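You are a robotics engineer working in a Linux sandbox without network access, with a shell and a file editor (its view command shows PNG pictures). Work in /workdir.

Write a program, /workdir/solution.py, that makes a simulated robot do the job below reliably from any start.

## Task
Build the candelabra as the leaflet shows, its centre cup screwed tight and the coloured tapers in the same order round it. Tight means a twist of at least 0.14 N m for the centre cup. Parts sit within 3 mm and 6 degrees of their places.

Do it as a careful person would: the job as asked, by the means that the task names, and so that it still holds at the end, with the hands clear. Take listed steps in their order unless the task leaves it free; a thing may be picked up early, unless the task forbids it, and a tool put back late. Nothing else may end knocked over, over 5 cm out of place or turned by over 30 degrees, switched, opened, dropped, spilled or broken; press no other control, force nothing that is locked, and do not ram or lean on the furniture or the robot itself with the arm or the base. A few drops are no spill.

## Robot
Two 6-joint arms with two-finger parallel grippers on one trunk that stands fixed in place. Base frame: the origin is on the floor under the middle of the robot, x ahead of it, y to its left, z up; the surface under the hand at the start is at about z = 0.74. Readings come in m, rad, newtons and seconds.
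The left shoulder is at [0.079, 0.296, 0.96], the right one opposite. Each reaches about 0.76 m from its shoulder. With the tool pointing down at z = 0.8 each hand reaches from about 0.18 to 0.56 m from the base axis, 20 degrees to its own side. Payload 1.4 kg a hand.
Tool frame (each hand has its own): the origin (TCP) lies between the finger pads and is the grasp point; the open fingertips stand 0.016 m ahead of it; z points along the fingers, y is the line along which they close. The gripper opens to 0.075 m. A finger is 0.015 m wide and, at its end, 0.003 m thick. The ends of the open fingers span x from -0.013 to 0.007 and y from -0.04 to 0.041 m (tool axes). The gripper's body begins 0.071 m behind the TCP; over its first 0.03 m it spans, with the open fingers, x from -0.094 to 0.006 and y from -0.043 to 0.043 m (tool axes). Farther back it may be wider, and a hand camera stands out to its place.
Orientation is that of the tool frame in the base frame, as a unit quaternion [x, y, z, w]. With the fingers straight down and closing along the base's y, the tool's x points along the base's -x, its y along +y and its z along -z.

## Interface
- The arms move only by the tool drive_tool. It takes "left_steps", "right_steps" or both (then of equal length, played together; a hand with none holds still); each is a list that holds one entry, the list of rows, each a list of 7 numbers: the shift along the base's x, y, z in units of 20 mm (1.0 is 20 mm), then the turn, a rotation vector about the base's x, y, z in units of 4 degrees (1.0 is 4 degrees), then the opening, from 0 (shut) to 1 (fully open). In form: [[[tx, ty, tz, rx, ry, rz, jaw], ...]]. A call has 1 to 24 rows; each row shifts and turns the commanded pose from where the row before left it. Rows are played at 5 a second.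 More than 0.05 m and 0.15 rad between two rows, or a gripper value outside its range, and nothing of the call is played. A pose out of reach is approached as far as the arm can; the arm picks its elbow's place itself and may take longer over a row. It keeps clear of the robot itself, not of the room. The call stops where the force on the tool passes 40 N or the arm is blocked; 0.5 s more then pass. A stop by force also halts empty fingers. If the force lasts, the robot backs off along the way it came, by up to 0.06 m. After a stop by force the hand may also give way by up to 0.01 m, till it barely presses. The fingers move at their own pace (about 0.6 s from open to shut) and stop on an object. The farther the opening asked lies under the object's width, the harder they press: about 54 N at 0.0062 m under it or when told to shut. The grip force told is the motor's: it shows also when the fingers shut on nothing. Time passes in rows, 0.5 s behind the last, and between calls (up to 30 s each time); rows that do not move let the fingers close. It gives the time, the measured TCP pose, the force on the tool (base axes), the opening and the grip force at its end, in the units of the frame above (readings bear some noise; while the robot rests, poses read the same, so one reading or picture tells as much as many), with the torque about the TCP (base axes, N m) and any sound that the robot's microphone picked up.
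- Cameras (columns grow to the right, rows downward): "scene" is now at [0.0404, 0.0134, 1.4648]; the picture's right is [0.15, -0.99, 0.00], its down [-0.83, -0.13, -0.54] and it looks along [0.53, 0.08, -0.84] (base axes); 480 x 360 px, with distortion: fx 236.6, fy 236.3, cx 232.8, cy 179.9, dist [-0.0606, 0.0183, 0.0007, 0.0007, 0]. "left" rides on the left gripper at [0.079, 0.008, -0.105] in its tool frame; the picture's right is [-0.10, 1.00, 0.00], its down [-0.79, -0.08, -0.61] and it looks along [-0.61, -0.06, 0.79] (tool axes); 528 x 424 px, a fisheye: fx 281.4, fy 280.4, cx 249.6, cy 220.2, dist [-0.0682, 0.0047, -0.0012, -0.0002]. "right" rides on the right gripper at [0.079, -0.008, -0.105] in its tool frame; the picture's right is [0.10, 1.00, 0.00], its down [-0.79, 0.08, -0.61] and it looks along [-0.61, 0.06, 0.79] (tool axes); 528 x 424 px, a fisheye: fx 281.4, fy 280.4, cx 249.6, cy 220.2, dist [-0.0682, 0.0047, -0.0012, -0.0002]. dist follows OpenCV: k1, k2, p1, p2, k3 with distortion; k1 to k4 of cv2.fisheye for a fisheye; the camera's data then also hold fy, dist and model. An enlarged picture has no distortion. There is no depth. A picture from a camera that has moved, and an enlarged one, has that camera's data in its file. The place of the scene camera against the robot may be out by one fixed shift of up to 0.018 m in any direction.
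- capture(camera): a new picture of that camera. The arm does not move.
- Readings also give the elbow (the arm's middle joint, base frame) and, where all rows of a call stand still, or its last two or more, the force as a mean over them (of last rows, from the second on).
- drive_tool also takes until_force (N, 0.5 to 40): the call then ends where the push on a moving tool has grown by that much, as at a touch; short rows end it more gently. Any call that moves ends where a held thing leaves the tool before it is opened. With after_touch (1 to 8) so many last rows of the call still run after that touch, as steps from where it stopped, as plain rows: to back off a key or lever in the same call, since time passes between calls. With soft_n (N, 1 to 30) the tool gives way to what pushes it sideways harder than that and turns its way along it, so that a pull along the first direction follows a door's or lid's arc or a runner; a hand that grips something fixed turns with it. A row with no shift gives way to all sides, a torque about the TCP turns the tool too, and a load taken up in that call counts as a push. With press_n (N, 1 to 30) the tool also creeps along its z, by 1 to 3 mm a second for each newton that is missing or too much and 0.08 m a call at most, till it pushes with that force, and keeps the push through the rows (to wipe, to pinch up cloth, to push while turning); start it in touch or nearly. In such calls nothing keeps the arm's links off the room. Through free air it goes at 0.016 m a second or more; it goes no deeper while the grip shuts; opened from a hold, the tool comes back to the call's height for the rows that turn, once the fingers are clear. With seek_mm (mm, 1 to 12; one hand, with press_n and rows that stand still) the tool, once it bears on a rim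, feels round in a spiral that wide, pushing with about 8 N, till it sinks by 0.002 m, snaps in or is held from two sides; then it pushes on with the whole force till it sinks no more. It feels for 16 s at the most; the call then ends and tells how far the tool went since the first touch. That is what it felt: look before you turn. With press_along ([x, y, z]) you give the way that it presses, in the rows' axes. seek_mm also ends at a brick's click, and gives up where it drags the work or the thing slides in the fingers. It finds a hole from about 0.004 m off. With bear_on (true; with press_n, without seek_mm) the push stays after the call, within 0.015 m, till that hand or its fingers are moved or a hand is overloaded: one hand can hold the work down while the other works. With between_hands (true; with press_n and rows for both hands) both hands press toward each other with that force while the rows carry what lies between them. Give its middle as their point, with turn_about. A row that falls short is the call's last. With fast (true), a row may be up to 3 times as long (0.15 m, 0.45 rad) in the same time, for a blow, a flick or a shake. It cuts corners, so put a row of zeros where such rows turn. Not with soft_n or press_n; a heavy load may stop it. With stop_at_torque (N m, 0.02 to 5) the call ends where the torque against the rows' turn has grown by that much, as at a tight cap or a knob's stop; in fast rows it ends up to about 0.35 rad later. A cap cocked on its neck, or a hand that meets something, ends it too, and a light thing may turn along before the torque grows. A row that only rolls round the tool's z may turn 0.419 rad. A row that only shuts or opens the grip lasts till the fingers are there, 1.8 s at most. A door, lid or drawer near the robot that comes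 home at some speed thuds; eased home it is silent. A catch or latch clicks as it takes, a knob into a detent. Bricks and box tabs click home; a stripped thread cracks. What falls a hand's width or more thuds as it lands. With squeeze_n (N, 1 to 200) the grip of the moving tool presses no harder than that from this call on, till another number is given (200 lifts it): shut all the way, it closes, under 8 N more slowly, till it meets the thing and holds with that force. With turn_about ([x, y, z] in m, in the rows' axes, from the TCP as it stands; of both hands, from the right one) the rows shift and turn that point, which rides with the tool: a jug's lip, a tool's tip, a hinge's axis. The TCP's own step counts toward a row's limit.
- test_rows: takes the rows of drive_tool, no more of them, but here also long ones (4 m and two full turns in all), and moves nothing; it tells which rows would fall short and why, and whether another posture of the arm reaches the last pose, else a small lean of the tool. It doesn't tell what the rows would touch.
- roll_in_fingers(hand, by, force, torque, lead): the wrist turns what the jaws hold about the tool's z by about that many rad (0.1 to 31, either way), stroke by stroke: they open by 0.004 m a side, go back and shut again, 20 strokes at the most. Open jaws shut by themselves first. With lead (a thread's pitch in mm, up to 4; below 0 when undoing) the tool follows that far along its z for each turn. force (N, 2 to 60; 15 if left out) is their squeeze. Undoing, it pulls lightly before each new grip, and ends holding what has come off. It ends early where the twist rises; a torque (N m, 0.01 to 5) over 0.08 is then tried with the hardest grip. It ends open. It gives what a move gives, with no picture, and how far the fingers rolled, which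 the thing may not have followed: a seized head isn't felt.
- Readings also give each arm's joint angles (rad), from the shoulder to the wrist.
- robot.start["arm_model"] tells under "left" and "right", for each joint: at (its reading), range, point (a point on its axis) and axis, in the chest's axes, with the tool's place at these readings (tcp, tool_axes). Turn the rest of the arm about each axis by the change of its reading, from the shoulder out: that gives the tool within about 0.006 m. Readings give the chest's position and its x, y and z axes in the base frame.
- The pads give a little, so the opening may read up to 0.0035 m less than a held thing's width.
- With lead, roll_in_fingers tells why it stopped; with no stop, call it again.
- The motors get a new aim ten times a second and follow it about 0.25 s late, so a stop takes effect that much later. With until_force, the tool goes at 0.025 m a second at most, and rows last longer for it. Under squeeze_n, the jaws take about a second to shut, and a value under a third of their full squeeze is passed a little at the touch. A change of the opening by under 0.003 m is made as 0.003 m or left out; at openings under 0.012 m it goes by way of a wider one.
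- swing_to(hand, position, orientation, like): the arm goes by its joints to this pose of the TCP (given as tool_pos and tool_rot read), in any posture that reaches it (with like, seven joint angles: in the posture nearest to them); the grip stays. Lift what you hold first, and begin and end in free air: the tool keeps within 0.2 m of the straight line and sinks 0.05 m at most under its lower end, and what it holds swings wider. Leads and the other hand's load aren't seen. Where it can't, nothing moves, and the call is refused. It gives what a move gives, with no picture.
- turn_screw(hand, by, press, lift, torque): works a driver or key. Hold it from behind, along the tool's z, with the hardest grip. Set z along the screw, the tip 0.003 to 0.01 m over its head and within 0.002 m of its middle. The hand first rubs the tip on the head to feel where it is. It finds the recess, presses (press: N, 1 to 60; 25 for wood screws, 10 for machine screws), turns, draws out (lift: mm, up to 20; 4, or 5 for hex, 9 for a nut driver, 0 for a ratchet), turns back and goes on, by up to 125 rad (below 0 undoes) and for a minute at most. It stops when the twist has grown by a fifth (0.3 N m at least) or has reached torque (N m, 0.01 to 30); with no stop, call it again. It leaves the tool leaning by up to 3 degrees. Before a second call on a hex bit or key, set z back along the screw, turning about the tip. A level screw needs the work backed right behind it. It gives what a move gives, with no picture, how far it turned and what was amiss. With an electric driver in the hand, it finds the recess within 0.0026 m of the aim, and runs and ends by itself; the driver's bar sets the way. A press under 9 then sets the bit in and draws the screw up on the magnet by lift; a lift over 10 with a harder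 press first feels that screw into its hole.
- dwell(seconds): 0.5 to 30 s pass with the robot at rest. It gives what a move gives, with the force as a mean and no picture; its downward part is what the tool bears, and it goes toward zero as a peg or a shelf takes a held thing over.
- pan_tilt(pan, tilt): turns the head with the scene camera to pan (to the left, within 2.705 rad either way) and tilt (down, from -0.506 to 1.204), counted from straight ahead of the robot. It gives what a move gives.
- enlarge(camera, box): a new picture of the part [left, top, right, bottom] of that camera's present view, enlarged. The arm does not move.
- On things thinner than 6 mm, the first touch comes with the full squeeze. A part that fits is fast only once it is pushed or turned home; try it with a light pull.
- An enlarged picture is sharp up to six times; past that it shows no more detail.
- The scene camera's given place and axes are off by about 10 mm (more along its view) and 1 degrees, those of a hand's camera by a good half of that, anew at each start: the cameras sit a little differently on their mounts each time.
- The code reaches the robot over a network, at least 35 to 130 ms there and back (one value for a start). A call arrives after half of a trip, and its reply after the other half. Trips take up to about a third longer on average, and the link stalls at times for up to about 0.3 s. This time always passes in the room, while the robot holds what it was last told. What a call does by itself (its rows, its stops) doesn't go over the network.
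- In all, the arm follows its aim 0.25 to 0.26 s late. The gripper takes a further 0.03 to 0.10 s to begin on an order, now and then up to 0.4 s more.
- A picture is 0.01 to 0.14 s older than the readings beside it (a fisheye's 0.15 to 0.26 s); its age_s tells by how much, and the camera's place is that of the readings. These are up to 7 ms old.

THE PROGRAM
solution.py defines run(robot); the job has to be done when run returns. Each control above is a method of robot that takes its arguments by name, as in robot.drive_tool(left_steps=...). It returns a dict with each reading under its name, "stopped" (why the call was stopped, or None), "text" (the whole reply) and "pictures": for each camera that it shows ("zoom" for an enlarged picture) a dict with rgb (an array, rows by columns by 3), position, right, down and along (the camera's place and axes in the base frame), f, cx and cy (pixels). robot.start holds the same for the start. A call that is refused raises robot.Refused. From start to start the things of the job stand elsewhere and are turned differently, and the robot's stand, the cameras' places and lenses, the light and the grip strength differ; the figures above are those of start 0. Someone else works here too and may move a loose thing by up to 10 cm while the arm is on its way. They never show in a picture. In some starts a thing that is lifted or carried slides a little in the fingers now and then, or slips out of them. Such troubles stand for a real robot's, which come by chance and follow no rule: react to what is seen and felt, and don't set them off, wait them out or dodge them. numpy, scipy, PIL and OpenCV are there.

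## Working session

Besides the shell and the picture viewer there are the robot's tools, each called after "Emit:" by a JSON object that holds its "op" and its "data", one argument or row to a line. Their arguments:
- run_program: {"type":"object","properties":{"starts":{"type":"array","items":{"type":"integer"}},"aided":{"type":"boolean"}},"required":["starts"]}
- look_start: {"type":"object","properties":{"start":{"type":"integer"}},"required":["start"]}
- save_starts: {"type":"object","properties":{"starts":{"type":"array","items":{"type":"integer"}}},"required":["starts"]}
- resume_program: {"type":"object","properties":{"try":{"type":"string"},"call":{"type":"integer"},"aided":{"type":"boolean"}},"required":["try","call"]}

Start 0 reads:
t: 0.0
left_tool_pos: [0.3192, 0.2295, 0.974]
left_tool_rot: [0.001, 1.0, -0.004, -0.002]
left_contact_force: [-0.6, -0.8, -0.5]
left_torque: [-0.01, -0.03, 0.0]
left_gripper_width: 0.075
left_finger_force: 0.0
left_joint angles: [0.223, 0.15, 0.0, 1.688, 1.306, 1.56, 0.223]
left_elbow: [0.1181, 0.2872, 1.221]
right_tool_pos: [0.2834, -0.4278, 0.974]
right_tool_rot: [0.001, 1.0, -0.001, -0.002]
right_contact_force: [0.2, 0.3, -0.5]
right_torque: [0.0, 0.04, 0.0]
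right_gripper_width: 0.075
right_finger_force: 0.1
right_joint angles: [-0.445, 0.094, 0.0, 1.751, 1.299, 1.573, -0.443]
right_elbow: [0.1001, -0.319, 1.2228]
chest position: [-0.0, 0.0001, 0.9599]
chest axes: [[1.0, 0.0004, 0.0], [-0.0004, 1.0, 0.0], [0.0, 0.0, 1.0]]
head pan, tilt: [0.154, 1.002]
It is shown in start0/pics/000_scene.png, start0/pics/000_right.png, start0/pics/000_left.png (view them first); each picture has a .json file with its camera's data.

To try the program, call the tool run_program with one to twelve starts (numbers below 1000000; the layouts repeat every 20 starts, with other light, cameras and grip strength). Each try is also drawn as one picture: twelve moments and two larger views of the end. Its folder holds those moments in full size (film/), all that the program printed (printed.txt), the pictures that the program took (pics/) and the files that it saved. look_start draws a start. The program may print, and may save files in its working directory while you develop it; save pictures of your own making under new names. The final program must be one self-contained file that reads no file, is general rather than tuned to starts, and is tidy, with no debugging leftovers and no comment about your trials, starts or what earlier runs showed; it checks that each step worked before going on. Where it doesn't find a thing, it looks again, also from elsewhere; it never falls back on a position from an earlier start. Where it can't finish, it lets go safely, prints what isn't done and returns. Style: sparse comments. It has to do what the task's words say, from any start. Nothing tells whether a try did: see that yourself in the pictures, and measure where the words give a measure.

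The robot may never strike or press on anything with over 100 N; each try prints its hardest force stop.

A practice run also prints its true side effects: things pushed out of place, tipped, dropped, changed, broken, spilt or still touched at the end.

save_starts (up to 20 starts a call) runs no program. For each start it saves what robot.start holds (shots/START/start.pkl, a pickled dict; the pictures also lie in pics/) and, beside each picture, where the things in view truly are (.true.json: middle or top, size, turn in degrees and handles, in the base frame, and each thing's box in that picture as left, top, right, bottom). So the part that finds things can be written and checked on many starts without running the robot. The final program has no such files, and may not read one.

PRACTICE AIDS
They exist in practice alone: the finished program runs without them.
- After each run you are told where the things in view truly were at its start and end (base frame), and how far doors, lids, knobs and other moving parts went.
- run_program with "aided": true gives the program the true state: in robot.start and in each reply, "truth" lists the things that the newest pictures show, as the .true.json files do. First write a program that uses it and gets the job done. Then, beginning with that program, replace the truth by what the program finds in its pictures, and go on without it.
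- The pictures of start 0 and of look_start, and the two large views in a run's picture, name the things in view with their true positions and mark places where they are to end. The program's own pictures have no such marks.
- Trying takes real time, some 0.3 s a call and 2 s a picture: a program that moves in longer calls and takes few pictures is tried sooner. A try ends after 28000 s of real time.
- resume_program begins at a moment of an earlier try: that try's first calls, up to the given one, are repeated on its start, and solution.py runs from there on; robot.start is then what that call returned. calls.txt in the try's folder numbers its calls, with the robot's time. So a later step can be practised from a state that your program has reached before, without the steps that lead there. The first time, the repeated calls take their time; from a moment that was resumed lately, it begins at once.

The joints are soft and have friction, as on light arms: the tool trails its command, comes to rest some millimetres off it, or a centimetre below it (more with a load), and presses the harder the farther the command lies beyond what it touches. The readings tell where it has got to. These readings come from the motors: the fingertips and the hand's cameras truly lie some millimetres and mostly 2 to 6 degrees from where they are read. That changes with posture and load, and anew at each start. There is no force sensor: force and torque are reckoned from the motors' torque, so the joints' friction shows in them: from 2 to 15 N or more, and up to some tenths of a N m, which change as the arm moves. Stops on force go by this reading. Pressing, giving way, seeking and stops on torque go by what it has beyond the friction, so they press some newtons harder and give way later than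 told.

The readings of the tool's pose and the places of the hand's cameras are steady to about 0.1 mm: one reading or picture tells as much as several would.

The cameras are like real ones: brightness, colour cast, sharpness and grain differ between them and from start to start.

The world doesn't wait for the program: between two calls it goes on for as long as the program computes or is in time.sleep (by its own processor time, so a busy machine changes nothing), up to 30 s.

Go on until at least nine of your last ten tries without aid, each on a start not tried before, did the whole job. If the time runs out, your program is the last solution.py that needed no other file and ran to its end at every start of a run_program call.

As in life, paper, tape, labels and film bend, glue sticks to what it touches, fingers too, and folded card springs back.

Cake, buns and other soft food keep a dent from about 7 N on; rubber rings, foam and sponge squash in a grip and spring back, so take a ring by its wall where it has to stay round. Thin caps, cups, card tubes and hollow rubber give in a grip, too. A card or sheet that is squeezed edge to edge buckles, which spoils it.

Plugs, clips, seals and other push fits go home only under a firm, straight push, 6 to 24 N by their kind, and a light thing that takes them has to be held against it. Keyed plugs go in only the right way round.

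```bash
cd /workdir; ls -laR . | head -50; cat start0/pics/*.json; nproc; free -g; python3 -c "import cv2, scipy, numpy, sys; print(cv2.__version__, scipy.__version__, numpy.__version__, sys.version)"; pip list 2>/dev/null
```

```text
.:
total 16
drwxr-xr-x  4 agent agent 4096 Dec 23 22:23 .
drwxr-xr-x 22 root  root  4096 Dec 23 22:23 ..
drwxr-xr-x  2 agent agent 4096 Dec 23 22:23 pics
drwxr-xr-x  3 agent agent 4096 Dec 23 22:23 start0

./pics:
total 8
drwxr-xr-x 2 agent agent 4096 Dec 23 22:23 .
drwxr-xr-x 4 agent agent 4096 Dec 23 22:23 ..

./start0:
total 12
drwxr-xr-x 3 agent agent 4096 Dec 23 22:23 .
drwxr-xr-x 4 agent agent 4096 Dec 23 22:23 ..
drwxr-xr-x 2 agent agent 4096 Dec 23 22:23 pics

./start0/pics:
total 1012
drwxr-xr-x 2 agent agent   4096 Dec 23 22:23 .
drwxr-xr-x 3 agent agent   4096 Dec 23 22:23 ..
-rw-r--r-- 1 agent agent    275 Jan  1  1970 000_left.json
-rw-r--r-- 1 agent agent 370971 Jan  1  1970 000_left.png
-rw-r--r-- 1 agent agent    276 Jan  1  1970 000_right.json
-rw-r--r-- 1 agent agent 358488 Jan  1  1970 000_right.png
-rw-r--r-- 1 agent agent    275 Jan  1  1970 000_scene.json
-rw-r--r-- 1 agent agent 279537 Jan  1  1970 000_scene.png
{"position": [0.2406, 0.2386, 1.0795], "right": [0.0978, 0.9952, -0.01], "down": [0.789, -0.0714, 0.6102], "along": [0.6065, -0.0676, -0.7922], "f": 281.4, "cx": 249.6, "cy": 220.2, "fy": 280.4, "dist": [-0.0682, 0.0047, -0.0012, -0.0002], "model": "fisheye", "age_s": 0.196}{"position": [0.2045, -0.4363, 1.08], "right": [-0.0957, 0.9955, -0.0016], "down": [0.7891, 0.0768, 0.6095], "along": [0.6068, 0.0571, -0.7928], "f": 281.4, "cx": 249.6, "cy": 220.2, "fy": 280.4, "dist": [-0.0682, 0.0047, -0.0012, -0.0002], "model": "fisheye", "age_s": 0.237}{"position": [0.0404, 0.0134, 1.4648], "right": [0.1531, -0.9882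, 0.0], "down": [-0.8321, -0.1289, -0.5394], "along": [0.533, 0.0826, -0.8421], "f": 236.6, "cx": 232.8, "cy": 179.9, "fy": 236.3, "dist": [-0.0606, 0.0183, 0.0007, 0.0007, 0], "model": "radial", "age_s": 0.094}2
               total        used        free      shared  buff/cache   available
Mem:               3           0           3           0           0           3
Swap:              0           0           0
4.12.0 1.16.1 2.3.5 3.13.15 (main, Aug  5 2026, 12:25:43) [GCC 15.3.0]
```

View /workdir/start0/pics/000_scene.png

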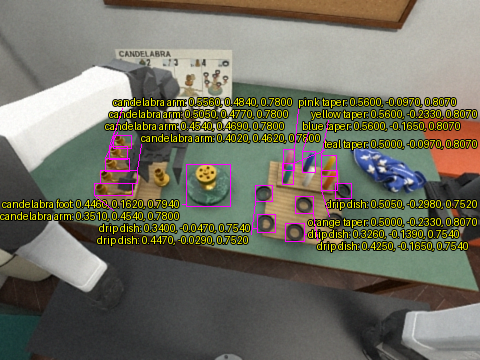

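View /workdir/start0/pics/000_left.png

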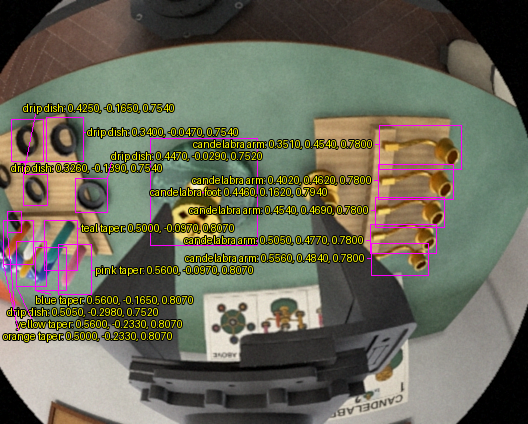

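View /workdir/start0/pics/000_right.png

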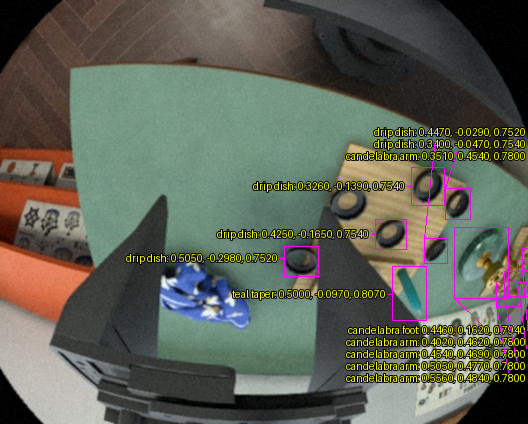

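Emit:
{"op": "save_starts", "data": {
  "starts": [0,1,2,3,4,5,6,7,8,9,10,11,12,13,14,15,16,17,18,19]
}}

```text
shots/0: start.pkl, pics/000_scene.true.json, pics/000_right.true.json, pics/000_left.true.json
shots/1: start.pkl, pics/000_scene.true.json, pics/000_right.true.json, pics/000_left.true.json
shots/2: start.pkl, pics/000_scene.true.json, pics/000_right.true.json, pics/000_left.true.json
shots/3: start.pkl, pics/000_scene.true.json, pics/000_right.true.json, pics/000_left.true.json
shots/4: start.pkl, pics/000_scene.true.json, pics/000_right.true.json, pics/000_left.true.json
shots/5: start.pkl, pics/000_scene.true.json, pics/000_right.true.json, pics/000_left.true.json
shots/6: start.pkl, pics/000_scene.true.json, pics/000_right.true.json, pics/000_left.true.json
shots/7: start.pkl, pics/000_scene.true.json, pics/000_right.true.json, pics/000_left.true.json
shots/8: start.pkl, pics/000_scene.true.json, pics/000_right.true.json, pics/000_left.true.json
shots/9: start.pkl, pics/000_scene.true.json, pics/000_right.true.json, pics/000_left.true.json
shots/10: start.pkl, pics/000_scene.true.json, pics/000_right.true.json, pics/000_left.true.json
shots/11: start.pkl, pics/000_scene.true.json, pics/000_right.true.json, pics/000_left.true.json
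shots/12: start.pkl, pics/000_scene.true.json, pics/000_right.true.json, pics/000_left.true.json
shots/13: start.pkl, pics/000_scene.true.json, pics/000_right.true.json, pics/000_left.true.json
shots/14: start.pkl, pics/000_scene.true.json, pics/000_right.true.json, pics/000_left.true.json
shots/15: start.pkl, pics/000_scene.true.json, pics/000_right.true.json, pics/000_left.true.json
shots/16: start.pkl, pics/000_scene.true.json, pics/000_right.true.json, pics/000_left.true.json
shots/17: start.pkl, pics/000_scene.true.json, pics/000_right.true.json, pics/000_left.true.json
shots/18: start.pkl, pics/000_scene.true.json, pics/000_right.true.json, pics/000_left.true.json
shots/19: start.pkl, pics/000_scene.true.json, pics/000_right.true.json, pics/000_left.true.json
```

Emit:
{"op": "look_start", "data": {
  "start": 1
}}

```text
t: 0.0
left_tool_pos: [0.296, 0.409, 0.9734]
left_tool_rot: [-0.003, 1.0, 0.004, -0.001]
left_contact_force: [-0.2, -0.1, 0.2]
left_torque: [-0.01, 0.01, 0.0]
left_gripper_width: 0.0751
left_finger_force: 0.0
left_joint angles: [-0.368, 0.106, 0.0, 1.738, 1.295, 1.578, -0.363]
left_elbow: [0.1049, 0.3171, 1.2221]
right_tool_pos: [0.3227, -0.2927, 0.9747]
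right_tool_rot: [-0.002, 1.0, 0.004, 0.001]
right_contact_force: [-0.2, -0.2, -0.5]
right_torque: [-0.04, 0.0, -0.01]
right_gripper_width: 0.0751
right_finger_force: 0.0
right_joint angles: [0.019, 0.129, 0.0, 1.707, 1.302, 1.564, 0.017]
right_elbow: [0.1139, -0.2988, 1.222]
chest position: [-0.0001, 0.0, 0.9599]
chest axes: [[1.0, 0.0, 0.0], [0.0, 1.0, 0.0], [0.0, 0.0, 1.0]]
head pan, tilt: [-0.152, 0.853]
pictures: runs/002_start1/pics/000_scene.png, runs/002_start1/pics/000_right.png, runs/002_start1/pics/000_left.png
```

```bash
cd /workdir; ls shots/0 shots/0/pics; cat shots/0/pics/000_scene.true.json; python3 -c "
import pickle
s=pickle.load(open('shots/0/start.pkl','rb'))
for k,v in s.items():
    if k=='pictures':
        for c,p in v.items(): print(c,{a:(b if a!='rgb' else b.shape) for a,b in p.items()})
    else: print(k,repr(v))
"
```

```text
shots/0:
pics
start.pkl

shots/0/pics:
000_left.json
000_left.png
000_left.true.json
000_right.json
000_right.png
000_right.true.json
000_scene.json
000_scene.png
000_scene.true.json
{"time_s": 0.0, "things": [{"name": "candelabra foot", "centre": [0.446, 0.162, 0.794], "size": [0.15, 0.15, 0.108], "yaw": 50.0, "tilt": 0, "foot_top_z": [0.74, 0.848], "box": [186, 164, 230, 206]}, {"name": "candelabra arm", "centre": [0.351, 0.454, 0.78], "size": [0.112, 0.037, 0.066], "yaw": 98.0, "tilt": 3, "foot_top_z": [0.745, 0.816], "box": [94, 183, 132, 195]}, {"name": "candelabra arm", "centre": [0.402, 0.462, 0.78], "size": [0.112, 0.037, 0.066], "yaw": 98.0, "tilt": 3, "foot_top_z": [0.745, 0.816], "box": [100, 170, 137, 183]}, {"name": "candelabra arm", "centre": [0.454, 0.469, 0.78], "size": [0.112, 0.037, 0.066], "yaw": 98.0, "tilt": 3, "foot_top_z": [0.745, 0.816], "box": [105, 158, 129, 171]}, {"name": "candelabra arm", "centre":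 [0.505, 0.477, 0.78], "size": [0.112, 0.037, 0.066], "yaw": 98.0, "tilt": 3, "foot_top_z": [0.745, 0.816], "box": [109, 146, 127, 159]}, {"name": "candelabra arm", "centre": [0.556, 0.484, 0.78], "size": [0.112, 0.037, 0.066], "yaw": 98.0, "tilt": 3, "foot_top_z": [0.745, 0.816], "box": [113, 135, 131, 148]}, {"name": "drip dish", "centre": [0.34, -0.047, 0.754], "size": [0.056, 0.056, 0.013], "yaw": 91.0, "tilt": 0, "foot_top_z": [0.748, 0.761], "box": [257, 214, 275, 232]}, {"name": "blue taper", "centre": [0.56, -0.165, 0.807], "size": [0.021, 0.021, 0.116], "yaw": -90.0, "tilt": 0, "foot_top_z": [0.749, 0.865], "box": [302, 151, 315, 172]}, {"name": "drip dish", "centre": [0.326, -0.139, 0.754], "size": [0.056, 0.056, 0.013], "yaw": -1.0, "tilt": 0, "foot_top_z": [0.748, 0.761], "box": [285, 223, 304, 241]}, {"name": "teal taper", "centre": [0.5, -0.097, 0.807], "size": [0.021, 0.021, 0.116], "yaw": -90.0, "tilt": 0, "foot_top_z": [0.749, 0.865], "box": [282, 163, 293, 184]}, {"name": "drip dish", "centre": [0.505, -0.298, 0.752], "size": [0.056, 0.056, 0.013], "yaw": 149.0, "tilt": 15, "foot_top_z": [0.736, 0.769], "box": [335, 183, 351, 198]}, {"name": "yellow taper", "centre": [0.56, -0.233, 0.807], "size": [0.021, 0.021, 0.116], "yaw": -90.0, "tilt": 0, "foot_top_z": [0.749, 0.865], "box": [321, 155, 336, 176]}, {"name": "drip dish", "centre": [0.447, -0.029, 0.752], "size": [0.056, 0.056, 0.013], "yaw": -70.0, "tilt": 14, "foot_top_z": [0.737, 0.767], "box": [255, 185, 272, 201]}, {"name": "orange taper", "centre": [0.5, -0.233, 0.807], "size": [0.021, 0.021, 0.116], "yaw": -90.0, "tilt": 0, "foot_top_z": [0.749, 0.865], "box": [321, 170, 337, 190]}, {"name": "drip dish", "centre": [0.425, -0.165, 0.754], "size": [0.056, 0.056, 0.013], "yaw": -90.0, "tilt": 0,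 "foot_top_z": [0.748, 0.761], "box": [295, 196, 313, 213]}, {"name": "pink taper", "centre": [0.56, -0.097, 0.807], "size": [0.021, 0.021, 0.116], "yaw": -90.0, "tilt": 0, "foot_top_z": [0.749, 0.865], "box": [283, 149, 294, 170]}]}stopped None
text 't: 0.0\nleft_tool_pos: [0.3192, 0.2295, 0.974]\nleft_tool_rot: [0.001, 1.0, -0.004, -0.002]\nleft_contact_force: [-0.6, -0.8, -0.5]\nleft_torque: [-0.01, -0.03, 0.0]\nleft_gripper_width: 0.075\nleft_finger_force: 0.0\nleft_joint angles: [0.223, 0.15, 0.0, 1.688, 1.306, 1.56, 0.223]\nleft_elbow: [0.1181, 0.2872, 1.221]\nright_tool_pos: [0.2834, -0.4278, 0.974]\nright_tool_rot: [0.001, 1.0, -0.001, -0.002]\nright_contact_force: [0.2, 0.3, -0.5]\nright_torque: [0.0, 0.04, 0.0]\nright_gripper_width: 0.075\nright_finger_force: 0.1\nright_joint angles: [-0.445, 0.094, 0.0, 1.751, 1.299, 1.573, -0.443]\nright_elbow: [0.1001, -0.319, 1.2228]\nchest position: [-0.0, 0.0001, 0.9599]\nchest axes: [[1.0, 0.0004, 0.0], [-0.0004, 1.0, 0.0], [0.0, 0.0, 1.0]]\nhead pan, tilt: [0.154, 1.002]'
t 0.0
left_tool_pos [0.3192, 0.2295, 0.974]
left_tool_rot [0.001, 1.0, -0.004, -0.002]
left_contact_force [-0.6, -0.8, -0.5]
left_torque [-0.01, -0.03, 0.0]
left_gripper_width 0.075
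left_finger_force 0.0
left_joint angles [0.223, 0.15, 0.0, 1.688, 1.306, 1.56, 0.223]
left_elbow [0.1181, 0.2872, 1.221]
right_tool_pos [0.2834, -0.4278, 0.974]
right_tool_rot [0.001, 1.0, -0.001, -0.002]
right_contact_force [0.2, 0.3, -0.5]
right_torque [0.0, 0.04, 0.0]
right_gripper_width 0.075
right_finger_force 0.1
right_joint angles [-0.445, 0.094, 0.0, 1.751, 1.299, 1.573, -0.443]
right_elbow [0.1001, -0.319, 1.2228]
chest position [-0.0, 0.0001, 0.9599]
chest axes [[1.0, 0.0004, 0.0], [-0.0004, 1.0, 0.0], [0.0, 0.0, 1.0]]
head pan, tilt [0.154, 1.002]
scene {'position': array([0.0404, 0.0134, 1.4648]), 'right': array([ 0.1531, -0.9882,  0.    ]), 'down': array([-0.8321, -0.1289, -0.5394]), 'along': array([ 0.533 ,  0.0826, -0.8421]), 'f': 236.6, 'cx': 232.8, 'cy': 179.9, 'fy': 236.3, 'dist': array([-0.0606,  0.0183,  0.0007,  0.0007,  0.    ]), 'model': 'radial', 'age_s': 0.094, 'rgb': (360, 480, 3)}
right {'position': array([ 0.2045, -0.4363,  1.08  ]), 'right': array([-0.0957,  0.9955, -0.0016]), 'down': array([0.7891, 0.0768, 0.6095]), 'along': array([ 0.6068,  0.0571, -0.7928]), 'f': 281.4, 'cx': 249.6, 'cy': 220.2, 'fy': 280.4, 'dist': array([-0.0682,  0.0047, -0.0012, -0.0002]), 'model': 'fisheye', 'age_s': 0.237, 'rgb': (424, 528, 3)}
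left {'position': array([0.2406, 0.2386, 1.0795]), 'right': array([ 0.0978,  0.9952, -0.01  ]), 'down': array([ 0.789 , -0.0714,  0.6102]), 'along': array([ 0.6065, -0.0676, -0.7922]), 'f': 281.4, 'cx': 249.6, 'cy': 220.2, 'fy': 280.4, 'dist': array([-0.0682,  0.0047, -0.0012, -0.0002]), 'model': 'fisheye', 'age_s': 0.196, 'rgb': (424, 528, 3)}
arm_model {'left': {'at': [0.2241, 0.15027, 0.0, 1.68738, 1.30481, 1.5612, 0.2227], 'range': [[-2.58309, 3.01942], [-1.53589, 2.05949], [0.0, 0.0], [0.03491, 3.05433], [-1.53589, 1.53589], [0.03491, 3.10669], [-2.05949, 2.05949]], 'point': [[0.06, 0.3, -0.0409], [0.0795, 0.2955, 0.0], [0.0795, 0.2955, 0.0], [0.118, 0.2867, 0.261], [0.3639, 0.2307, 0.2543], [0.4023, 0.222, 0.1803], [0.3637, 0.2304, 0.145]], 'axis': [[0.0, 0.0, -1.0], [0.2223, 0.975, 0.0], [0.0, 0.0, 0.0], [0.2223, 0.975, 0.0], [0.2223, 0.975, 0.0], [0.975, -0.2223, -0.0009], [0.003, 0.0092, 1.0]], 'slides': [False, False, False, False, False, False, False], 'tcp': [0.3193, 0.2293, 0.0141], 'tool_axes': [[-1.0, 0.0014, 0.003], [0.0014, 1.0, -0.0092], [-0.003, -0.0092, -1.0]]}, 'right': {'at': [-0.44593, 0.09372, 0.0, 1.75126, 1.29887, 1.57307, -0.44314], 'range': [[-2.58309, 3.01942], [-1.53589, 2.05949], [0.0, 0.0], [0.03491, 3.05433], [-1.53589, 1.53589], [0.03491, 3.10669], [-2.05949, 2.05949]], 'point': [[0.06, -0.3, -0.0409], [0.0781, -0.3086, 0.0], [0.0781, -0.3086, 0.0], [0.1004, -0.3193, 0.2628], [0.3278, -0.428, 0.2543], [0.3633, -0.445, 0.1802], [0.3275, -0.428, 0.145]], 'axis': [[0.0, 0.0, 1.0], [0.4312, 0.9022, 0.0], [0.0, 0.0, 0.0], [0.4312, 0.9022, 0.0], [0.4312, 0.9022, 0.0], [-0.9022, 0.4312, 0.0024], [-0.0031, -0.0011, -1.0]], 'slides': [False, False, False, False, False, False, False], 'tcp': [0.2831, -0.428, 0.0141], 'tool_axes': [[-1.0, 0.0027, 0.0031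], [0.0027, 1.0, -0.0011], [-0.0031, -0.0011, -1.0]]}}
```

View /workdir/runs/002_start1/pics/000_scene.png

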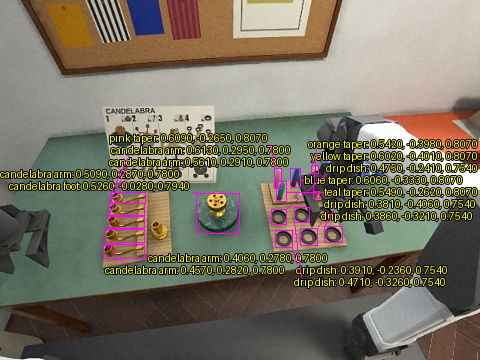

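```bash
cd /workdir; mkdir -p tmp; cat > tmp/montage.py <<'E'
import pickle, numpy as np, cv2
for part in range(2):
    ims=[]
    for i in range(part*10,part*10+10):
        s=pickle.load(open(f'shots/{i}/start.pkl','rb'))
        im=s['pictures']['scene']['rgb'].copy()
        cv2.putText(im,str(i),(5,25),0,0.8,(255,255,0),2)
        ims.append(im)
    ims+= [np.zeros_like(ims[0])]*2
    M=np.vstack([np.hstack(ims[r*4:r*4+4]) for r in range(3)])
    cv2.imwrite(f'tmp/m{part}.png',M[...,::-1])
E
python3 tmp/montage.py
python3 - <<'E'
import json,glob
for i in range(20):
    th={}
    allt=[]
    for c in ['scene','left','right']:
        for t in json.load(open(f'/workdir/shots/{i}/pics/000_{c}.true.json'))['things']:
            th[(t['name'],tuple(t['centre']))]=t
    print('---',i)
    names={}
    for (n,c),t in th.items(): names.setdefault(n,[]).append(t)
    for n,l in sorted(names.items()):
        print('  ',n,l[0]['size'],l[0]['foot_top_z'],[(t['centre'][0],t['centre'][1],t['yaw'],t['tilt']) for t in l])
E
```

```text
--- 0
   blue taper [0.021, 0.021, 0.116] [0.749, 0.865] [(0.56, -0.165, -90.0, 0)]
   candelabra arm [0.112, 0.037, 0.066] [0.745, 0.816] [(0.351, 0.454, 98.0, 3), (0.402, 0.462, 98.0, 3), (0.454, 0.469, 98.0, 3), (0.505, 0.477, 98.0, 3), (0.556, 0.484, 98.0, 3)]
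   candelabra foot [0.15, 0.15, 0.108] [0.74, 0.848] [(0.446, 0.162, 50.0, 0)]
   drip dish [0.056, 0.056, 0.013] [0.748, 0.761] [(0.34, -0.047, 91.0, 0), (0.326, -0.139, -1.0, 0), (0.505, -0.298, 149.0, 15), (0.447, -0.029, -70.0, 14), (0.425, -0.165, -90.0, 0)]
   orange taper [0.021, 0.021, 0.116] [0.749, 0.865] [(0.5, -0.233, -90.0, 0)]
   pink taper [0.021, 0.021, 0.116] [0.749, 0.865] [(0.56, -0.097, -90.0, 0)]
   teal taper [0.021, 0.021, 0.116] [0.749, 0.865] [(0.5, -0.097, -90.0, 0)]
   yellow taper [0.021, 0.021, 0.116] [0.749, 0.865] [(0.56, -0.233, -90.0, 0)]
--- 1
   blue taper [0.021, 0.021, 0.116] [0.749, 0.865] [(0.606, -0.333, -93.0, 0)]
   candelabra arm [0.112, 0.037, 0.066] [0.745, 0.816] [(0.406, 0.278, 95.0, 3), (0.457, 0.282, 95.0, 3), (0.509, 0.287, 95.0, 3), (0.561, 0.291, 95.0, 3), (0.613, 0.295, 95.0, 3)]
   candelabra foot [0.15, 0.15, 0.108] [0.74, 0.848] [(0.526, -0.028, -1.0, 0)]
   drip dish [0.056, 0.056, 0.013] [0.748, 0.761] [(0.391, -0.236, -93.0, 0), (0.386, -0.321, -93.0, 0), (0.381, -0.406, -93.0, 0), (0.475, -0.241, -93.0, 0), (0.471, -0.326, -93.0, 0)]
   orange taper [0.021, 0.021, 0.116] [0.749, 0.865] [(0.542, -0.398, -93.0, 0)]
   pink taper [0.021, 0.021, 0.116] [0.749, 0.865] [(0.609, -0.265, -93.0, 0)]
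   teal taper [0.021, 0.021, 0.116] [0.749, 0.865] [(0.549, -0.262, -93.0, 0)]
   yellow taper [0.021, 0.021, 0.116] [0.749, 0.865] [(0.602, -0.401, -93.0, 0)]
--- 2
   blue taper [0.021, 0.021, 0.116] [0.749, 0.865] [(0.61, -0.22, -91.0, 0)]
   candelabra arm [0.112, 0.037, 0.066] [0.745, 0.816] [(0.366, 0.442, 90.0, 3), (0.417, 0.443, 90.0, 3), (0.47, 0.443, 90.0, 3), (0.521, 0.443, 90.0, 3), (0.626, 0.385, 100.0, 44)]
   candelabra foot [0.15, 0.15, 0.108] [0.74, 0.848] [(0.497, 0.048, 27.0, 0)]
   drip dish [0.056, 0.056, 0.013] [0.748, 0.761] [(0.398, -0.119, 98.0, 0), (0.377, -0.244, -50.0, 0), (0.389, -0.35, 20.0, 14), (0.477, -0.132, -91.0, 0), (0.475, -0.217, -91.0, 0)]
   orange taper [0.021, 0.021, 0.116] [0.749, 0.865] [(0.548, -0.287, -91.0, 0)]
   pink taper [0.021, 0.021, 0.116] [0.749, 0.865] [(0.611, -0.152, -91.0, 0)]
   teal taper [0.021, 0.021, 0.116] [0.749, 0.865] [(0.551, -0.151, -91.0, 0)]
   yellow taper [0.021, 0.021, 0.116] [0.749, 0.865] [(0.608, -0.288, -91.0, 0)]
--- 3
   blue taper [0.021, 0.021, 0.116] [0.749, 0.865] [(0.558, -0.276, -93.0, 0)]
   candelabra arm [0.112, 0.037, 0.066] [0.745, 0.816] [(0.341, 0.357, 90.0, 3), (0.393, 0.357, 90.0, 3), (0.445, 0.357, 90.0, 3), (0.497, 0.357, 90.0, 3), (0.603, 0.405, -83.0, 11)]
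   candelabra foot [0.15, 0.15, 0.108] [0.74, 0.848] [(0.516, 0.082, -45.0, 0)]
   drip dish [0.056, 0.056, 0.013] [0.738, 0.77] [(0.341, -0.136, -5.0, 19), (0.338, -0.263, -93.0, 0), (0.333, -0.348, -93.0, 0), (0.428, -0.183, -93.0, 0), (0.423, -0.268, -93.0, 0)]
   orange taper [0.021, 0.021, 0.116] [0.749, 0.865] [(0.494, -0.341, -93.0, 0)]
   pink taper [0.021, 0.021, 0.116] [0.749, 0.865] [(0.562, -0.208, -93.0, 0)]
   teal taper [0.021, 0.021, 0.116] [0.749, 0.865] [(0.502, -0.205, -93.0, 0)]
   yellow taper [0.021, 0.021, 0.116] [0.749, 0.865] [(0.554, -0.344, -93.0, 0)]
--- 4
   blue taper [0.021, 0.021, 0.116] [0.749, 0.865] [(0.61, -0.215, -90.0, 0)]
   candelabra arm [0.112, 0.037, 0.066] [0.721, 0.808] [(0.593, 0.494, 2.0, 11), (0.443, 0.407, 90.0, 3), (0.495, 0.407, 90.0, 3), (0.547, 0.407, 90.0, 3), (0.599, 0.407, 90.0, 3)]
   candelabra foot [0.15, 0.15, 0.108] [0.74, 0.848] [(0.501, 0.056, -163.0, 0)]
   drip dish [0.056, 0.056, 0.013] [0.739, 0.767] [(0.389, -0.082, 178.0, 15), (0.376, -0.185, -15.0, 0), (0.491, -0.347, 3.0, 15), (0.487, -0.138, 39.0, 0), (0.471, -0.266, -66.0, 0)]
   orange taper [0.021, 0.021, 0.116] [0.749, 0.865] [(0.55, -0.283, -90.0, 0)]
   pink taper [0.021, 0.021, 0.116] [0.749, 0.865] [(0.61, -0.147, -90.0, 0)]
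   teal taper [0.021, 0.021, 0.116] [0.749, 0.865] [(0.55, -0.147, -90.0, 0)]
   yellow taper [0.021, 0.021, 0.116] [0.749, 0.865] [(0.61, -0.283, -90.0, 0)]
--- 5
   blue taper [0.021, 0.021, 0.116] [0.749, 0.865] [(0.56, -0.115, -90.0, 0)]
   candelabra arm [0.112, 0.037, 0.066] [0.745, 0.816] [(0.335, 0.514, 91.0, 3), (0.527, 0.339, 117.0, 44), (0.439, 0.516, 91.0, 3), (0.491, 0.517, 91.0, 3), (0.543, 0.517, 91.0, 3)]
   candelabra foot [0.15, 0.15, 0.108] [0.74, 0.848] [(0.459, 0.15, -16.0, 0)]
   drip dish [0.056, 0.056, 0.013] [0.748, 0.761] [(0.334, 0.003, -64.0, 0), (0.329, -0.085, 90.0, 0), (0.34, -0.2, -90.0, 0), (0.425, -0.03, -90.0, 0), (0.425, -0.115, -90.0, 0)]
   orange taper [0.021, 0.021, 0.116] [0.749, 0.865] [(0.5, -0.183, -90.0, 0)]
   pink taper [0.021, 0.021, 0.116] [0.749, 0.865] [(0.56, -0.047, -90.0, 0)]
   teal taper [0.021, 0.021, 0.116] [0.749, 0.865] [(0.5, -0.047, -90.0, 0)]
   yellow taper [0.021, 0.021, 0.116] [0.749, 0.865] [(0.56, -0.183, -90.0, 0)]
--- 6
   blue taper [0.021, 0.021, 0.116] [0.749, 0.865] [(0.56, -0.165, -90.0, 0)]
   candelabra arm [0.112, 0.037, 0.066] [0.745, 0.816] [(0.338, 0.444, 103.0, 3), (0.389, 0.456, 103.0, 3), (0.44, 0.467, 103.0, 3), (0.49, 0.479, 103.0, 3), (0.541, 0.491, 103.0, 3)]
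   candelabra foot [0.15, 0.15, 0.108] [0.74, 0.848] [(0.506, 0.074, 178.0, 0)]
   drip dish [0.056, 0.056, 0.013] [0.748, 0.761] [(0.34, -0.08, -90.0, 0), (0.34, -0.165, -90.0, 0), (0.4, -0.295, -2.0, 17), (0.425, -0.08, -90.0, 0), (0.565, -0.294, 16.0, 18)]
   orange taper [0.021, 0.021, 0.116] [0.749, 0.865] [(0.5, -0.233, -90.0, 0)]
   pink taper [0.021, 0.021, 0.116] [0.749, 0.865] [(0.56, -0.097, -90.0, 0)]
   teal taper [0.021, 0.021, 0.116] [0.749, 0.865] [(0.5, -0.097, -90.0, 0)]
   yellow taper [0.021, 0.021, 0.116] [0.749, 0.865] [(0.56, -0.233, -90.0, 0)]
--- 7
   blue taper [0.021, 0.021, 0.116] [0.749, 0.865] [(0.558, -0.22, -92.0, 0)]
   candelabra arm [0.112, 0.037, 0.066] [0.727, 0.779] [(0.278, 0.438, 71.0, 90), (0.418, 0.438, 100.0, 3), (0.469, 0.447, 100.0, 3), (0.521, 0.456, 100.0, 3), (0.572, 0.465, 100.0, 3)]
   candelabra foot [0.15, 0.15, 0.108] [0.74, 0.848] [(0.49, 0.117, 33.0, 0)]
   drip dish [0.056, 0.056, 0.013] [0.736, 0.771] [(0.333, -0.083, 152.0, 18), (0.34, -0.181, -94.0, 0), (0.547, -0.348, 73.0, 19), (0.47, -0.094, 172.0, 0), (0.423, -0.215, -92.0, 0)]
   orange taper [0.021, 0.021, 0.116] [0.749, 0.865] [(0.495, -0.286, -92.0, 0)]
   pink taper [0.021, 0.021, 0.116] [0.749, 0.865] [(0.56, -0.152, -92.0, 0)]
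   teal taper [0.021, 0.021, 0.116] [0.749, 0.865] [(0.5, -0.15, -92.0, 0)]
   yellow taper [0.021, 0.021, 0.116] [0.749, 0.865] [(0.555, -0.288, -92.0, 0)]
--- 8
   blue taper [0.021, 0.021, 0.116] [0.749, 0.865] [(0.554, -0.22, -87.0, 0)]
   candelabra arm [0.112, 0.037, 0.066] [0.727, 0.779] [(0.265, 0.424, 66.0, 90), (0.406, 0.41, 99.0, 3), (0.458, 0.418, 99.0, 3), (0.509, 0.426, 99.0, 3), (0.561, 0.434, 99.0, 3)]
   candelabra foot [0.15, 0.15, 0.108] [0.74, 0.848] [(0.525, 0.138, -108.0, 0)]
   drip dish [0.056, 0.056, 0.013] [0.748, 0.761] [(0.33, -0.148, -87.0, 0), (0.335, -0.233, -87.0, 0), (0.339, -0.318, -87.0, 0), (0.415, -0.143, -87.0, 0), (0.419, -0.228, -87.0, 0)]
   orange taper [0.021, 0.021, 0.116] [0.749, 0.865] [(0.498, -0.292, -87.0, 0)]
   pink taper [0.021, 0.021, 0.116] [0.749, 0.865] [(0.55, -0.153, -87.0, 0)]
   teal taper [0.021, 0.021, 0.116] [0.749, 0.865] [(0.491, -0.156, -87.0, 0)]
   yellow taper [0.021, 0.021, 0.116] [0.749, 0.865] [(0.558, -0.288, -87.0, 0)]
--- 9
   blue taper [0.021, 0.021, 0.116] [0.749, 0.865] [(0.56, -0.165, -90.0, 0)]
   candelabra arm [0.112, 0.037, 0.066] [0.727, 0.792] [(0.357, 0.332, 93.0, 64), (0.386, 0.481, 97.0, 3), (0.437, 0.488, 97.0, 3), (0.489, 0.494, 97.0, 3), (0.541, 0.5, 97.0, 3)]
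   candelabra foot [0.15, 0.15, 0.108] [0.74, 0.848] [(0.442, 0.15, 177.0, 0)]
   drip dish [0.056, 0.056, 0.013] [0.748, 0.761] [(0.34, -0.08, -90.0, 0), (0.34, -0.165, -90.0, 0), (0.33, -0.272, -121.0, 0), (0.431, -0.052, -178.0, 0), (0.425, -0.165, -90.0, 0)]
   orange taper [0.021, 0.021, 0.116] [0.749, 0.865] [(0.5, -0.233, -90.0, 0)]
   pink taper [0.021, 0.021, 0.116] [0.749, 0.865] [(0.56, -0.097, -90.0, 0)]
   teal taper [0.021, 0.021, 0.116] [0.749, 0.865] [(0.5, -0.097, -90.0, 0)]
   yellow taper [0.021, 0.021, 0.116] [0.749, 0.865] [(0.56, -0.233, -90.0, 0)]
--- 10
   blue taper [0.021, 0.021, 0.116] [0.749, 0.865] [(0.548, -0.222, -92.0, 0)]
   candelabra arm [0.112, 0.037, 0.066] [0.715, 0.804] [(0.313, 0.412, 94.0, 44), (0.393, 0.407, 90.0, 3), (0.445, 0.407, 90.0, 3), (0.497, 0.407, 90.0, 3), (0.601, 0.267, -101.0, 11)]
   candelabra foot [0.15, 0.15, 0.108] [0.74, 0.848] [(0.504, 0.072, -59.0, 0)]
   drip dish [0.056, 0.056, 0.013] [0.748, 0.761] [(0.329, -0.099, -56.0, 0), (0.328, -0.214, -92.0, 0), (0.329, -0.316, -131.0, 0), (0.416, -0.132, -92.0, 0), (0.413, -0.217, -92.0, 0)]
   orange taper [0.021, 0.021, 0.116] [0.749, 0.865] [(0.485, -0.288, -92.0, 0)]
   pink taper [0.021, 0.021, 0.116] [0.749, 0.865] [(0.55, -0.154, -92.0, 0)]
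   teal taper [0.021, 0.021, 0.116] [0.749, 0.865] [(0.49, -0.152, -92.0, 0)]
   yellow taper [0.021, 0.021, 0.116] [0.749, 0.865] [(0.545, -0.29, -92.0, 0)]
--- 11
   blue taper [0.021, 0.021, 0.116] [0.749, 0.865] [(0.605, -0.218, -92.0, 0)]
   candelabra arm [0.112, 0.037, 0.066] [0.745, 0.816] [(0.4, 0.48, 74.0, 3), (0.45, 0.466, 74.0, 3), (0.5, 0.451, 74.0, 3), (0.55, 0.437, 74.0, 3), (0.6, 0.422, 74.0, 3)]
   candelabra foot [0.15, 0.15, 0.108] [0.74, 0.848] [(0.514, 0.079, 34.0, 0)]
   drip dish [0.056, 0.056, 0.013] [0.748, 0.761] [(0.386, -0.105, -64.0, 0), (0.386, -0.21, -92.0, 0), (0.42, -0.343, 31.0, 16), (0.474, -0.128, -92.0, 0), (0.462, -0.204, 72.0, 0)]
   orange taper [0.021, 0.021, 0.116] [0.749, 0.865] [(0.543, -0.284, -92.0, 0)]
   pink taper [0.021, 0.021, 0.116] [0.749, 0.865] [(0.608, -0.15, -92.0, 0)]
   teal taper [0.021, 0.021, 0.116] [0.749, 0.865] [(0.548, -0.148, -92.0, 0)]
   yellow taper [0.021, 0.021, 0.116] [0.749, 0.865] [(0.603, -0.286, -92.0, 0)]
--- 12
   blue taper [0.021, 0.021, 0.116] [0.749, 0.865] [(0.61, -0.315, -90.0, 0)]
   candelabra arm [0.112, 0.037, 0.066] [0.727, 0.779] [(0.321, 0.357, -44.0, 90), (0.471, 0.359, 89.0, 3), (0.523, 0.358, 89.0, 3), (0.575, 0.356, 89.0, 3), (0.627, 0.355, 89.0, 3)]
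   candelabra foot [0.15, 0.15, 0.108] [0.74, 0.848] [(0.483, -0.031, -76.0, 0)]
   drip dish [0.056, 0.056, 0.013] [0.736, 0.77] [(0.383, -0.184, 39.0, 16), (0.39, -0.315, -90.0, 0), (0.393, -0.421, 55.0, 0), (0.542, -0.181, 166.0, 15), (0.475, -0.315, -90.0, 0)]
   orange taper [0.021, 0.021, 0.116] [0.749, 0.865] [(0.55, -0.383, -90.0, 0)]
   pink taper [0.021, 0.021, 0.116] [0.749, 0.865] [(0.61, -0.247, -90.0, 0)]
   teal taper [0.021, 0.021, 0.116] [0.749, 0.865] [(0.55, -0.247, -90.0, 0)]
   yellow taper [0.021, 0.021, 0.116] [0.749, 0.865] [(0.61, -0.383, -90.0, 0)]
--- 13
   blue taper [0.021, 0.021, 0.116] [0.749, 0.865] [(0.556, -0.168, -91.0, 0)]
   candelabra arm [0.112, 0.037, 0.066] [0.745, 0.816] [(0.308, 0.452, 89.0, 3), (0.359, 0.451, 89.0, 3), (0.411, 0.45, 89.0, 3), (0.53, 0.52, -99.0, 90), (0.591, 0.296, 76.0, 11)]
   candelabra foot [0.15, 0.15, 0.108] [0.74, 0.848] [(0.469, 0.126, 169.0, 0)]
   drip dish [0.056, 0.056, 0.013] [0.748, 0.761] [(0.348, -0.052, 179.0, 0), (0.336, -0.165, -91.0, 0), (0.331, -0.269, -145.0, 0), (0.422, -0.081, -91.0, 0), (0.425, -0.206, -95.0, 0)]
   orange taper [0.021, 0.021, 0.116] [0.749, 0.865] [(0.495, -0.235, -91.0, 0)]
   pink taper [0.021, 0.021, 0.116] [0.749, 0.865] [(0.557, -0.1, -91.0, 0)]
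   teal taper [0.021, 0.021, 0.116] [0.749, 0.865] [(0.497, -0.099, -91.0, 0)]
   yellow taper [0.021, 0.021, 0.116] [0.749, 0.865] [(0.555, -0.236, -91.0, 0)]
--- 14
   blue taper [0.021, 0.021, 0.116] [0.749, 0.865] [(0.601, -0.333, -88.0, 0)]
   candelabra arm [0.112, 0.037, 0.066] [0.727, 0.792] [(0.357, 0.354, -26.0, 64), (0.435, 0.354, 85.0, 3), (0.487, 0.35, 85.0, 3), (0.538, 0.345, 85.0, 3), (0.671, 0.319, -116.0, 90)]
   candelabra foot [0.15, 0.15, 0.108] [0.74, 0.848] [(0.506, 0.02, 127.0, 0)]
   drip dish [0.056, 0.056, 0.013] [0.748, 0.761] [(0.378, -0.257, -88.0, 0), (0.381, -0.342, -88.0, 0), (0.385, -0.427, -88.0, 0), (0.511, -0.203, -146.0, 15), (0.466, -0.338, -88.0, 0)]
   orange taper [0.021, 0.021, 0.116] [0.749, 0.865] [(0.544, -0.403, -88.0, 0)]
   pink taper [0.021, 0.021, 0.116] [0.749, 0.865] [(0.598, -0.265, -88.0, 0)]
   teal taper [0.021, 0.021, 0.116] [0.749, 0.865] [(0.538, -0.267, -88.0, 0)]
   yellow taper [0.021, 0.021, 0.116] [0.749, 0.865] [(0.604, -0.401, -88.0, 0)]
--- 15
   blue taper [0.021, 0.021, 0.116] [0.749, 0.865] [(0.548, -0.275, -89.0, 0)]
   candelabra arm [0.112, 0.037, 0.066] [0.745, 0.816] [(0.336, 0.362, 87.0, 3), (0.388, 0.359, 87.0, 3), (0.44, 0.356, 87.0, 3), (0.492, 0.353, 87.0, 3), (0.544, 0.35, 87.0, 3)]
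   candelabra foot [0.15, 0.15, 0.108] [0.74, 0.848] [(0.486, 0.073, 27.0, 0)]
   drip dish [0.056, 0.056, 0.013] [0.748, 0.761] [(0.326, -0.194, -89.0, 0), (0.328, -0.279, -89.0, 0), (0.329, -0.364, -89.0, 0), (0.411, -0.193, -89.0, 0), (0.413, -0.278, -89.0, 0)]
   orange taper [0.021, 0.021, 0.116] [0.749, 0.865] [(0.489, -0.344, -89.0, 0)]
   pink taper [0.021, 0.021, 0.116] [0.749, 0.865] [(0.546, -0.207, -89.0, 0)]
   teal taper [0.021, 0.021, 0.116] [0.749, 0.865] [(0.486, -0.208, -89.0, 0)]
   yellow taper [0.021, 0.021, 0.116] [0.749, 0.865] [(0.549, -0.343, -89.0, 0)]
--- 16
   blue taper [0.021, 0.021, 0.116] [0.749, 0.865] [(0.61, -0.115, -90.0, 0)]
   candelabra arm [0.112, 0.037, 0.066] [0.723, 0.794] [(0.384, 0.364, -110.0, 70), (0.443, 0.507, 90.0, 3), (0.495, 0.507, 90.0, 3), (0.547, 0.507, 90.0, 3), (0.661, 0.53, 99.0, 11)]
   candelabra foot [0.15, 0.15, 0.108] [0.74, 0.848] [(0.491, 0.184, 61.0, 0)]
   drip dish [0.056, 0.056, 0.013] [0.748, 0.761] [(0.39, -0.03, -90.0, 0), (0.39, -0.115, -90.0, 0), (0.575, -0.247, -165.0, 16), (0.475, -0.03, -90.0, 0), (0.475, -0.115, -90.0, 0)]
   orange taper [0.021, 0.021, 0.116] [0.749, 0.865] [(0.55, -0.183, -90.0, 0)]
   pink taper [0.021, 0.021, 0.116] [0.749, 0.865] [(0.61, -0.047, -90.0, 0)]
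   teal taper [0.021, 0.021, 0.116] [0.749, 0.865] [(0.55, -0.047, -90.0, 0)]
   yellow taper [0.021, 0.021, 0.116] [0.749, 0.865] [(0.61, -0.183, -90.0, 0)]
--- 17
   blue taper [0.021, 0.021, 0.116] [0.749, 0.865] [(0.557, -0.27, -92.0, 0)]
   candelabra arm [0.112, 0.037, 0.066] [0.727, 0.792] [(0.342, 0.238, 86.0, 64), (0.357, 0.392, 86.0, 3), (0.409, 0.388, 86.0, 3), (0.461, 0.385, 86.0, 3), (0.609, 0.338, 109.0, 11)]
   candelabra foot [0.15, 0.15, 0.108] [0.74, 0.848] [(0.523, 0.034, 36.0, 0)]
   drip dish [0.056, 0.056, 0.013] [0.748, 0.761] [(0.34, -0.152, -172.0, 0), (0.338, -0.262, -92.0, 0), (0.327, -0.391, 49.0, 18), (0.426, -0.18, -92.0, 0), (0.423, -0.265, -92.0, 0)]
   orange taper [0.021, 0.021, 0.116] [0.749, 0.865] [(0.495, -0.335, -92.0, 0)]
   pink taper [0.021, 0.021, 0.116] [0.749, 0.865] [(0.56, -0.202, -92.0, 0)]
   teal taper [0.021, 0.021, 0.116] [0.749, 0.865] [(0.5, -0.2, -92.0, 0)]
   yellow taper [0.021, 0.021, 0.116] [0.749, 0.865] [(0.555, -0.338, -92.0, 0)]
--- 18
   blue taper [0.021, 0.021, 0.116] [0.749, 0.865] [(0.61, -0.315, -90.0, 0)]
   candelabra arm [0.112, 0.037, 0.066] [0.745, 0.816] [(0.388, 0.378, 73.0, 3), (0.438, 0.363, 73.0, 3), (0.488, 0.348, 73.0, 3), (0.537, 0.334, 73.0, 3), (0.587, 0.319, 73.0, 3)]
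   candelabra foot [0.15, 0.15, 0.108] [0.74, 0.848] [(0.561, -0.061, 135.0, 0)]
   drip dish [0.056, 0.056, 0.013] [0.748, 0.761] [(0.392, -0.196, 7.0, 0), (0.39, -0.315, -90.0, 0), (0.39, -0.4, -90.0, 0), (0.475, -0.23, -90.0, 0), (0.482, -0.321, 118.0, 0)]
   orange taper [0.021, 0.021, 0.116] [0.749, 0.865] [(0.55, -0.383, -90.0, 0)]
   pink taper [0.021, 0.021, 0.116] [0.749, 0.865] [(0.61, -0.247, -90.0, 0)]
   teal taper [0.021, 0.021, 0.116] [0.749, 0.865] [(0.55, -0.247, -90.0, 0)]
   yellow taper [0.021, 0.021, 0.116] [0.749, 0.865] [(0.61, -0.383, -90.0, 0)]
--- 19
   blue taper [0.021, 0.021, 0.116] [0.749, 0.865] [(0.61, -0.165, -90.0, 0)]
   candelabra arm [0.112, 0.037, 0.066] [0.721, 0.808] [(0.35, 0.525, 64.0, 11), (0.461, 0.472, 92.0, 3), (0.513, 0.474, 92.0, 3), (0.565, 0.476, 92.0, 3), (0.617, 0.478, 92.0, 3)]
   candelabra foot [0.15, 0.15, 0.108] [0.74, 0.848] [(0.494, 0.128, 172.0, 0)]
   drip dish [0.056, 0.056, 0.013] [0.748, 0.761] [(0.385, -0.162, -94.0, 0), (0.592, -0.299, 39.0, 15), (0.393, -0.278, 46.0, 0), (0.475, -0.08, -90.0, 0), (0.475, -0.165, -90.0, 0)]
   orange taper [0.021, 0.021, 0.116] [0.749, 0.865] [(0.55, -0.233, -90.0, 0)]
   pink taper [0.021, 0.021, 0.116] [0.749, 0.865] [(0.61, -0.097, -90.0, 0)]
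   teal taper [0.021, 0.021, 0.116] [0.749, 0.865] [(0.55, -0.097, -90.0, 0)]
   yellow taper [0.021, 0.021, 0.116] [0.749, 0.865] [(0.61, -0.233, -90.0, 0)]
```

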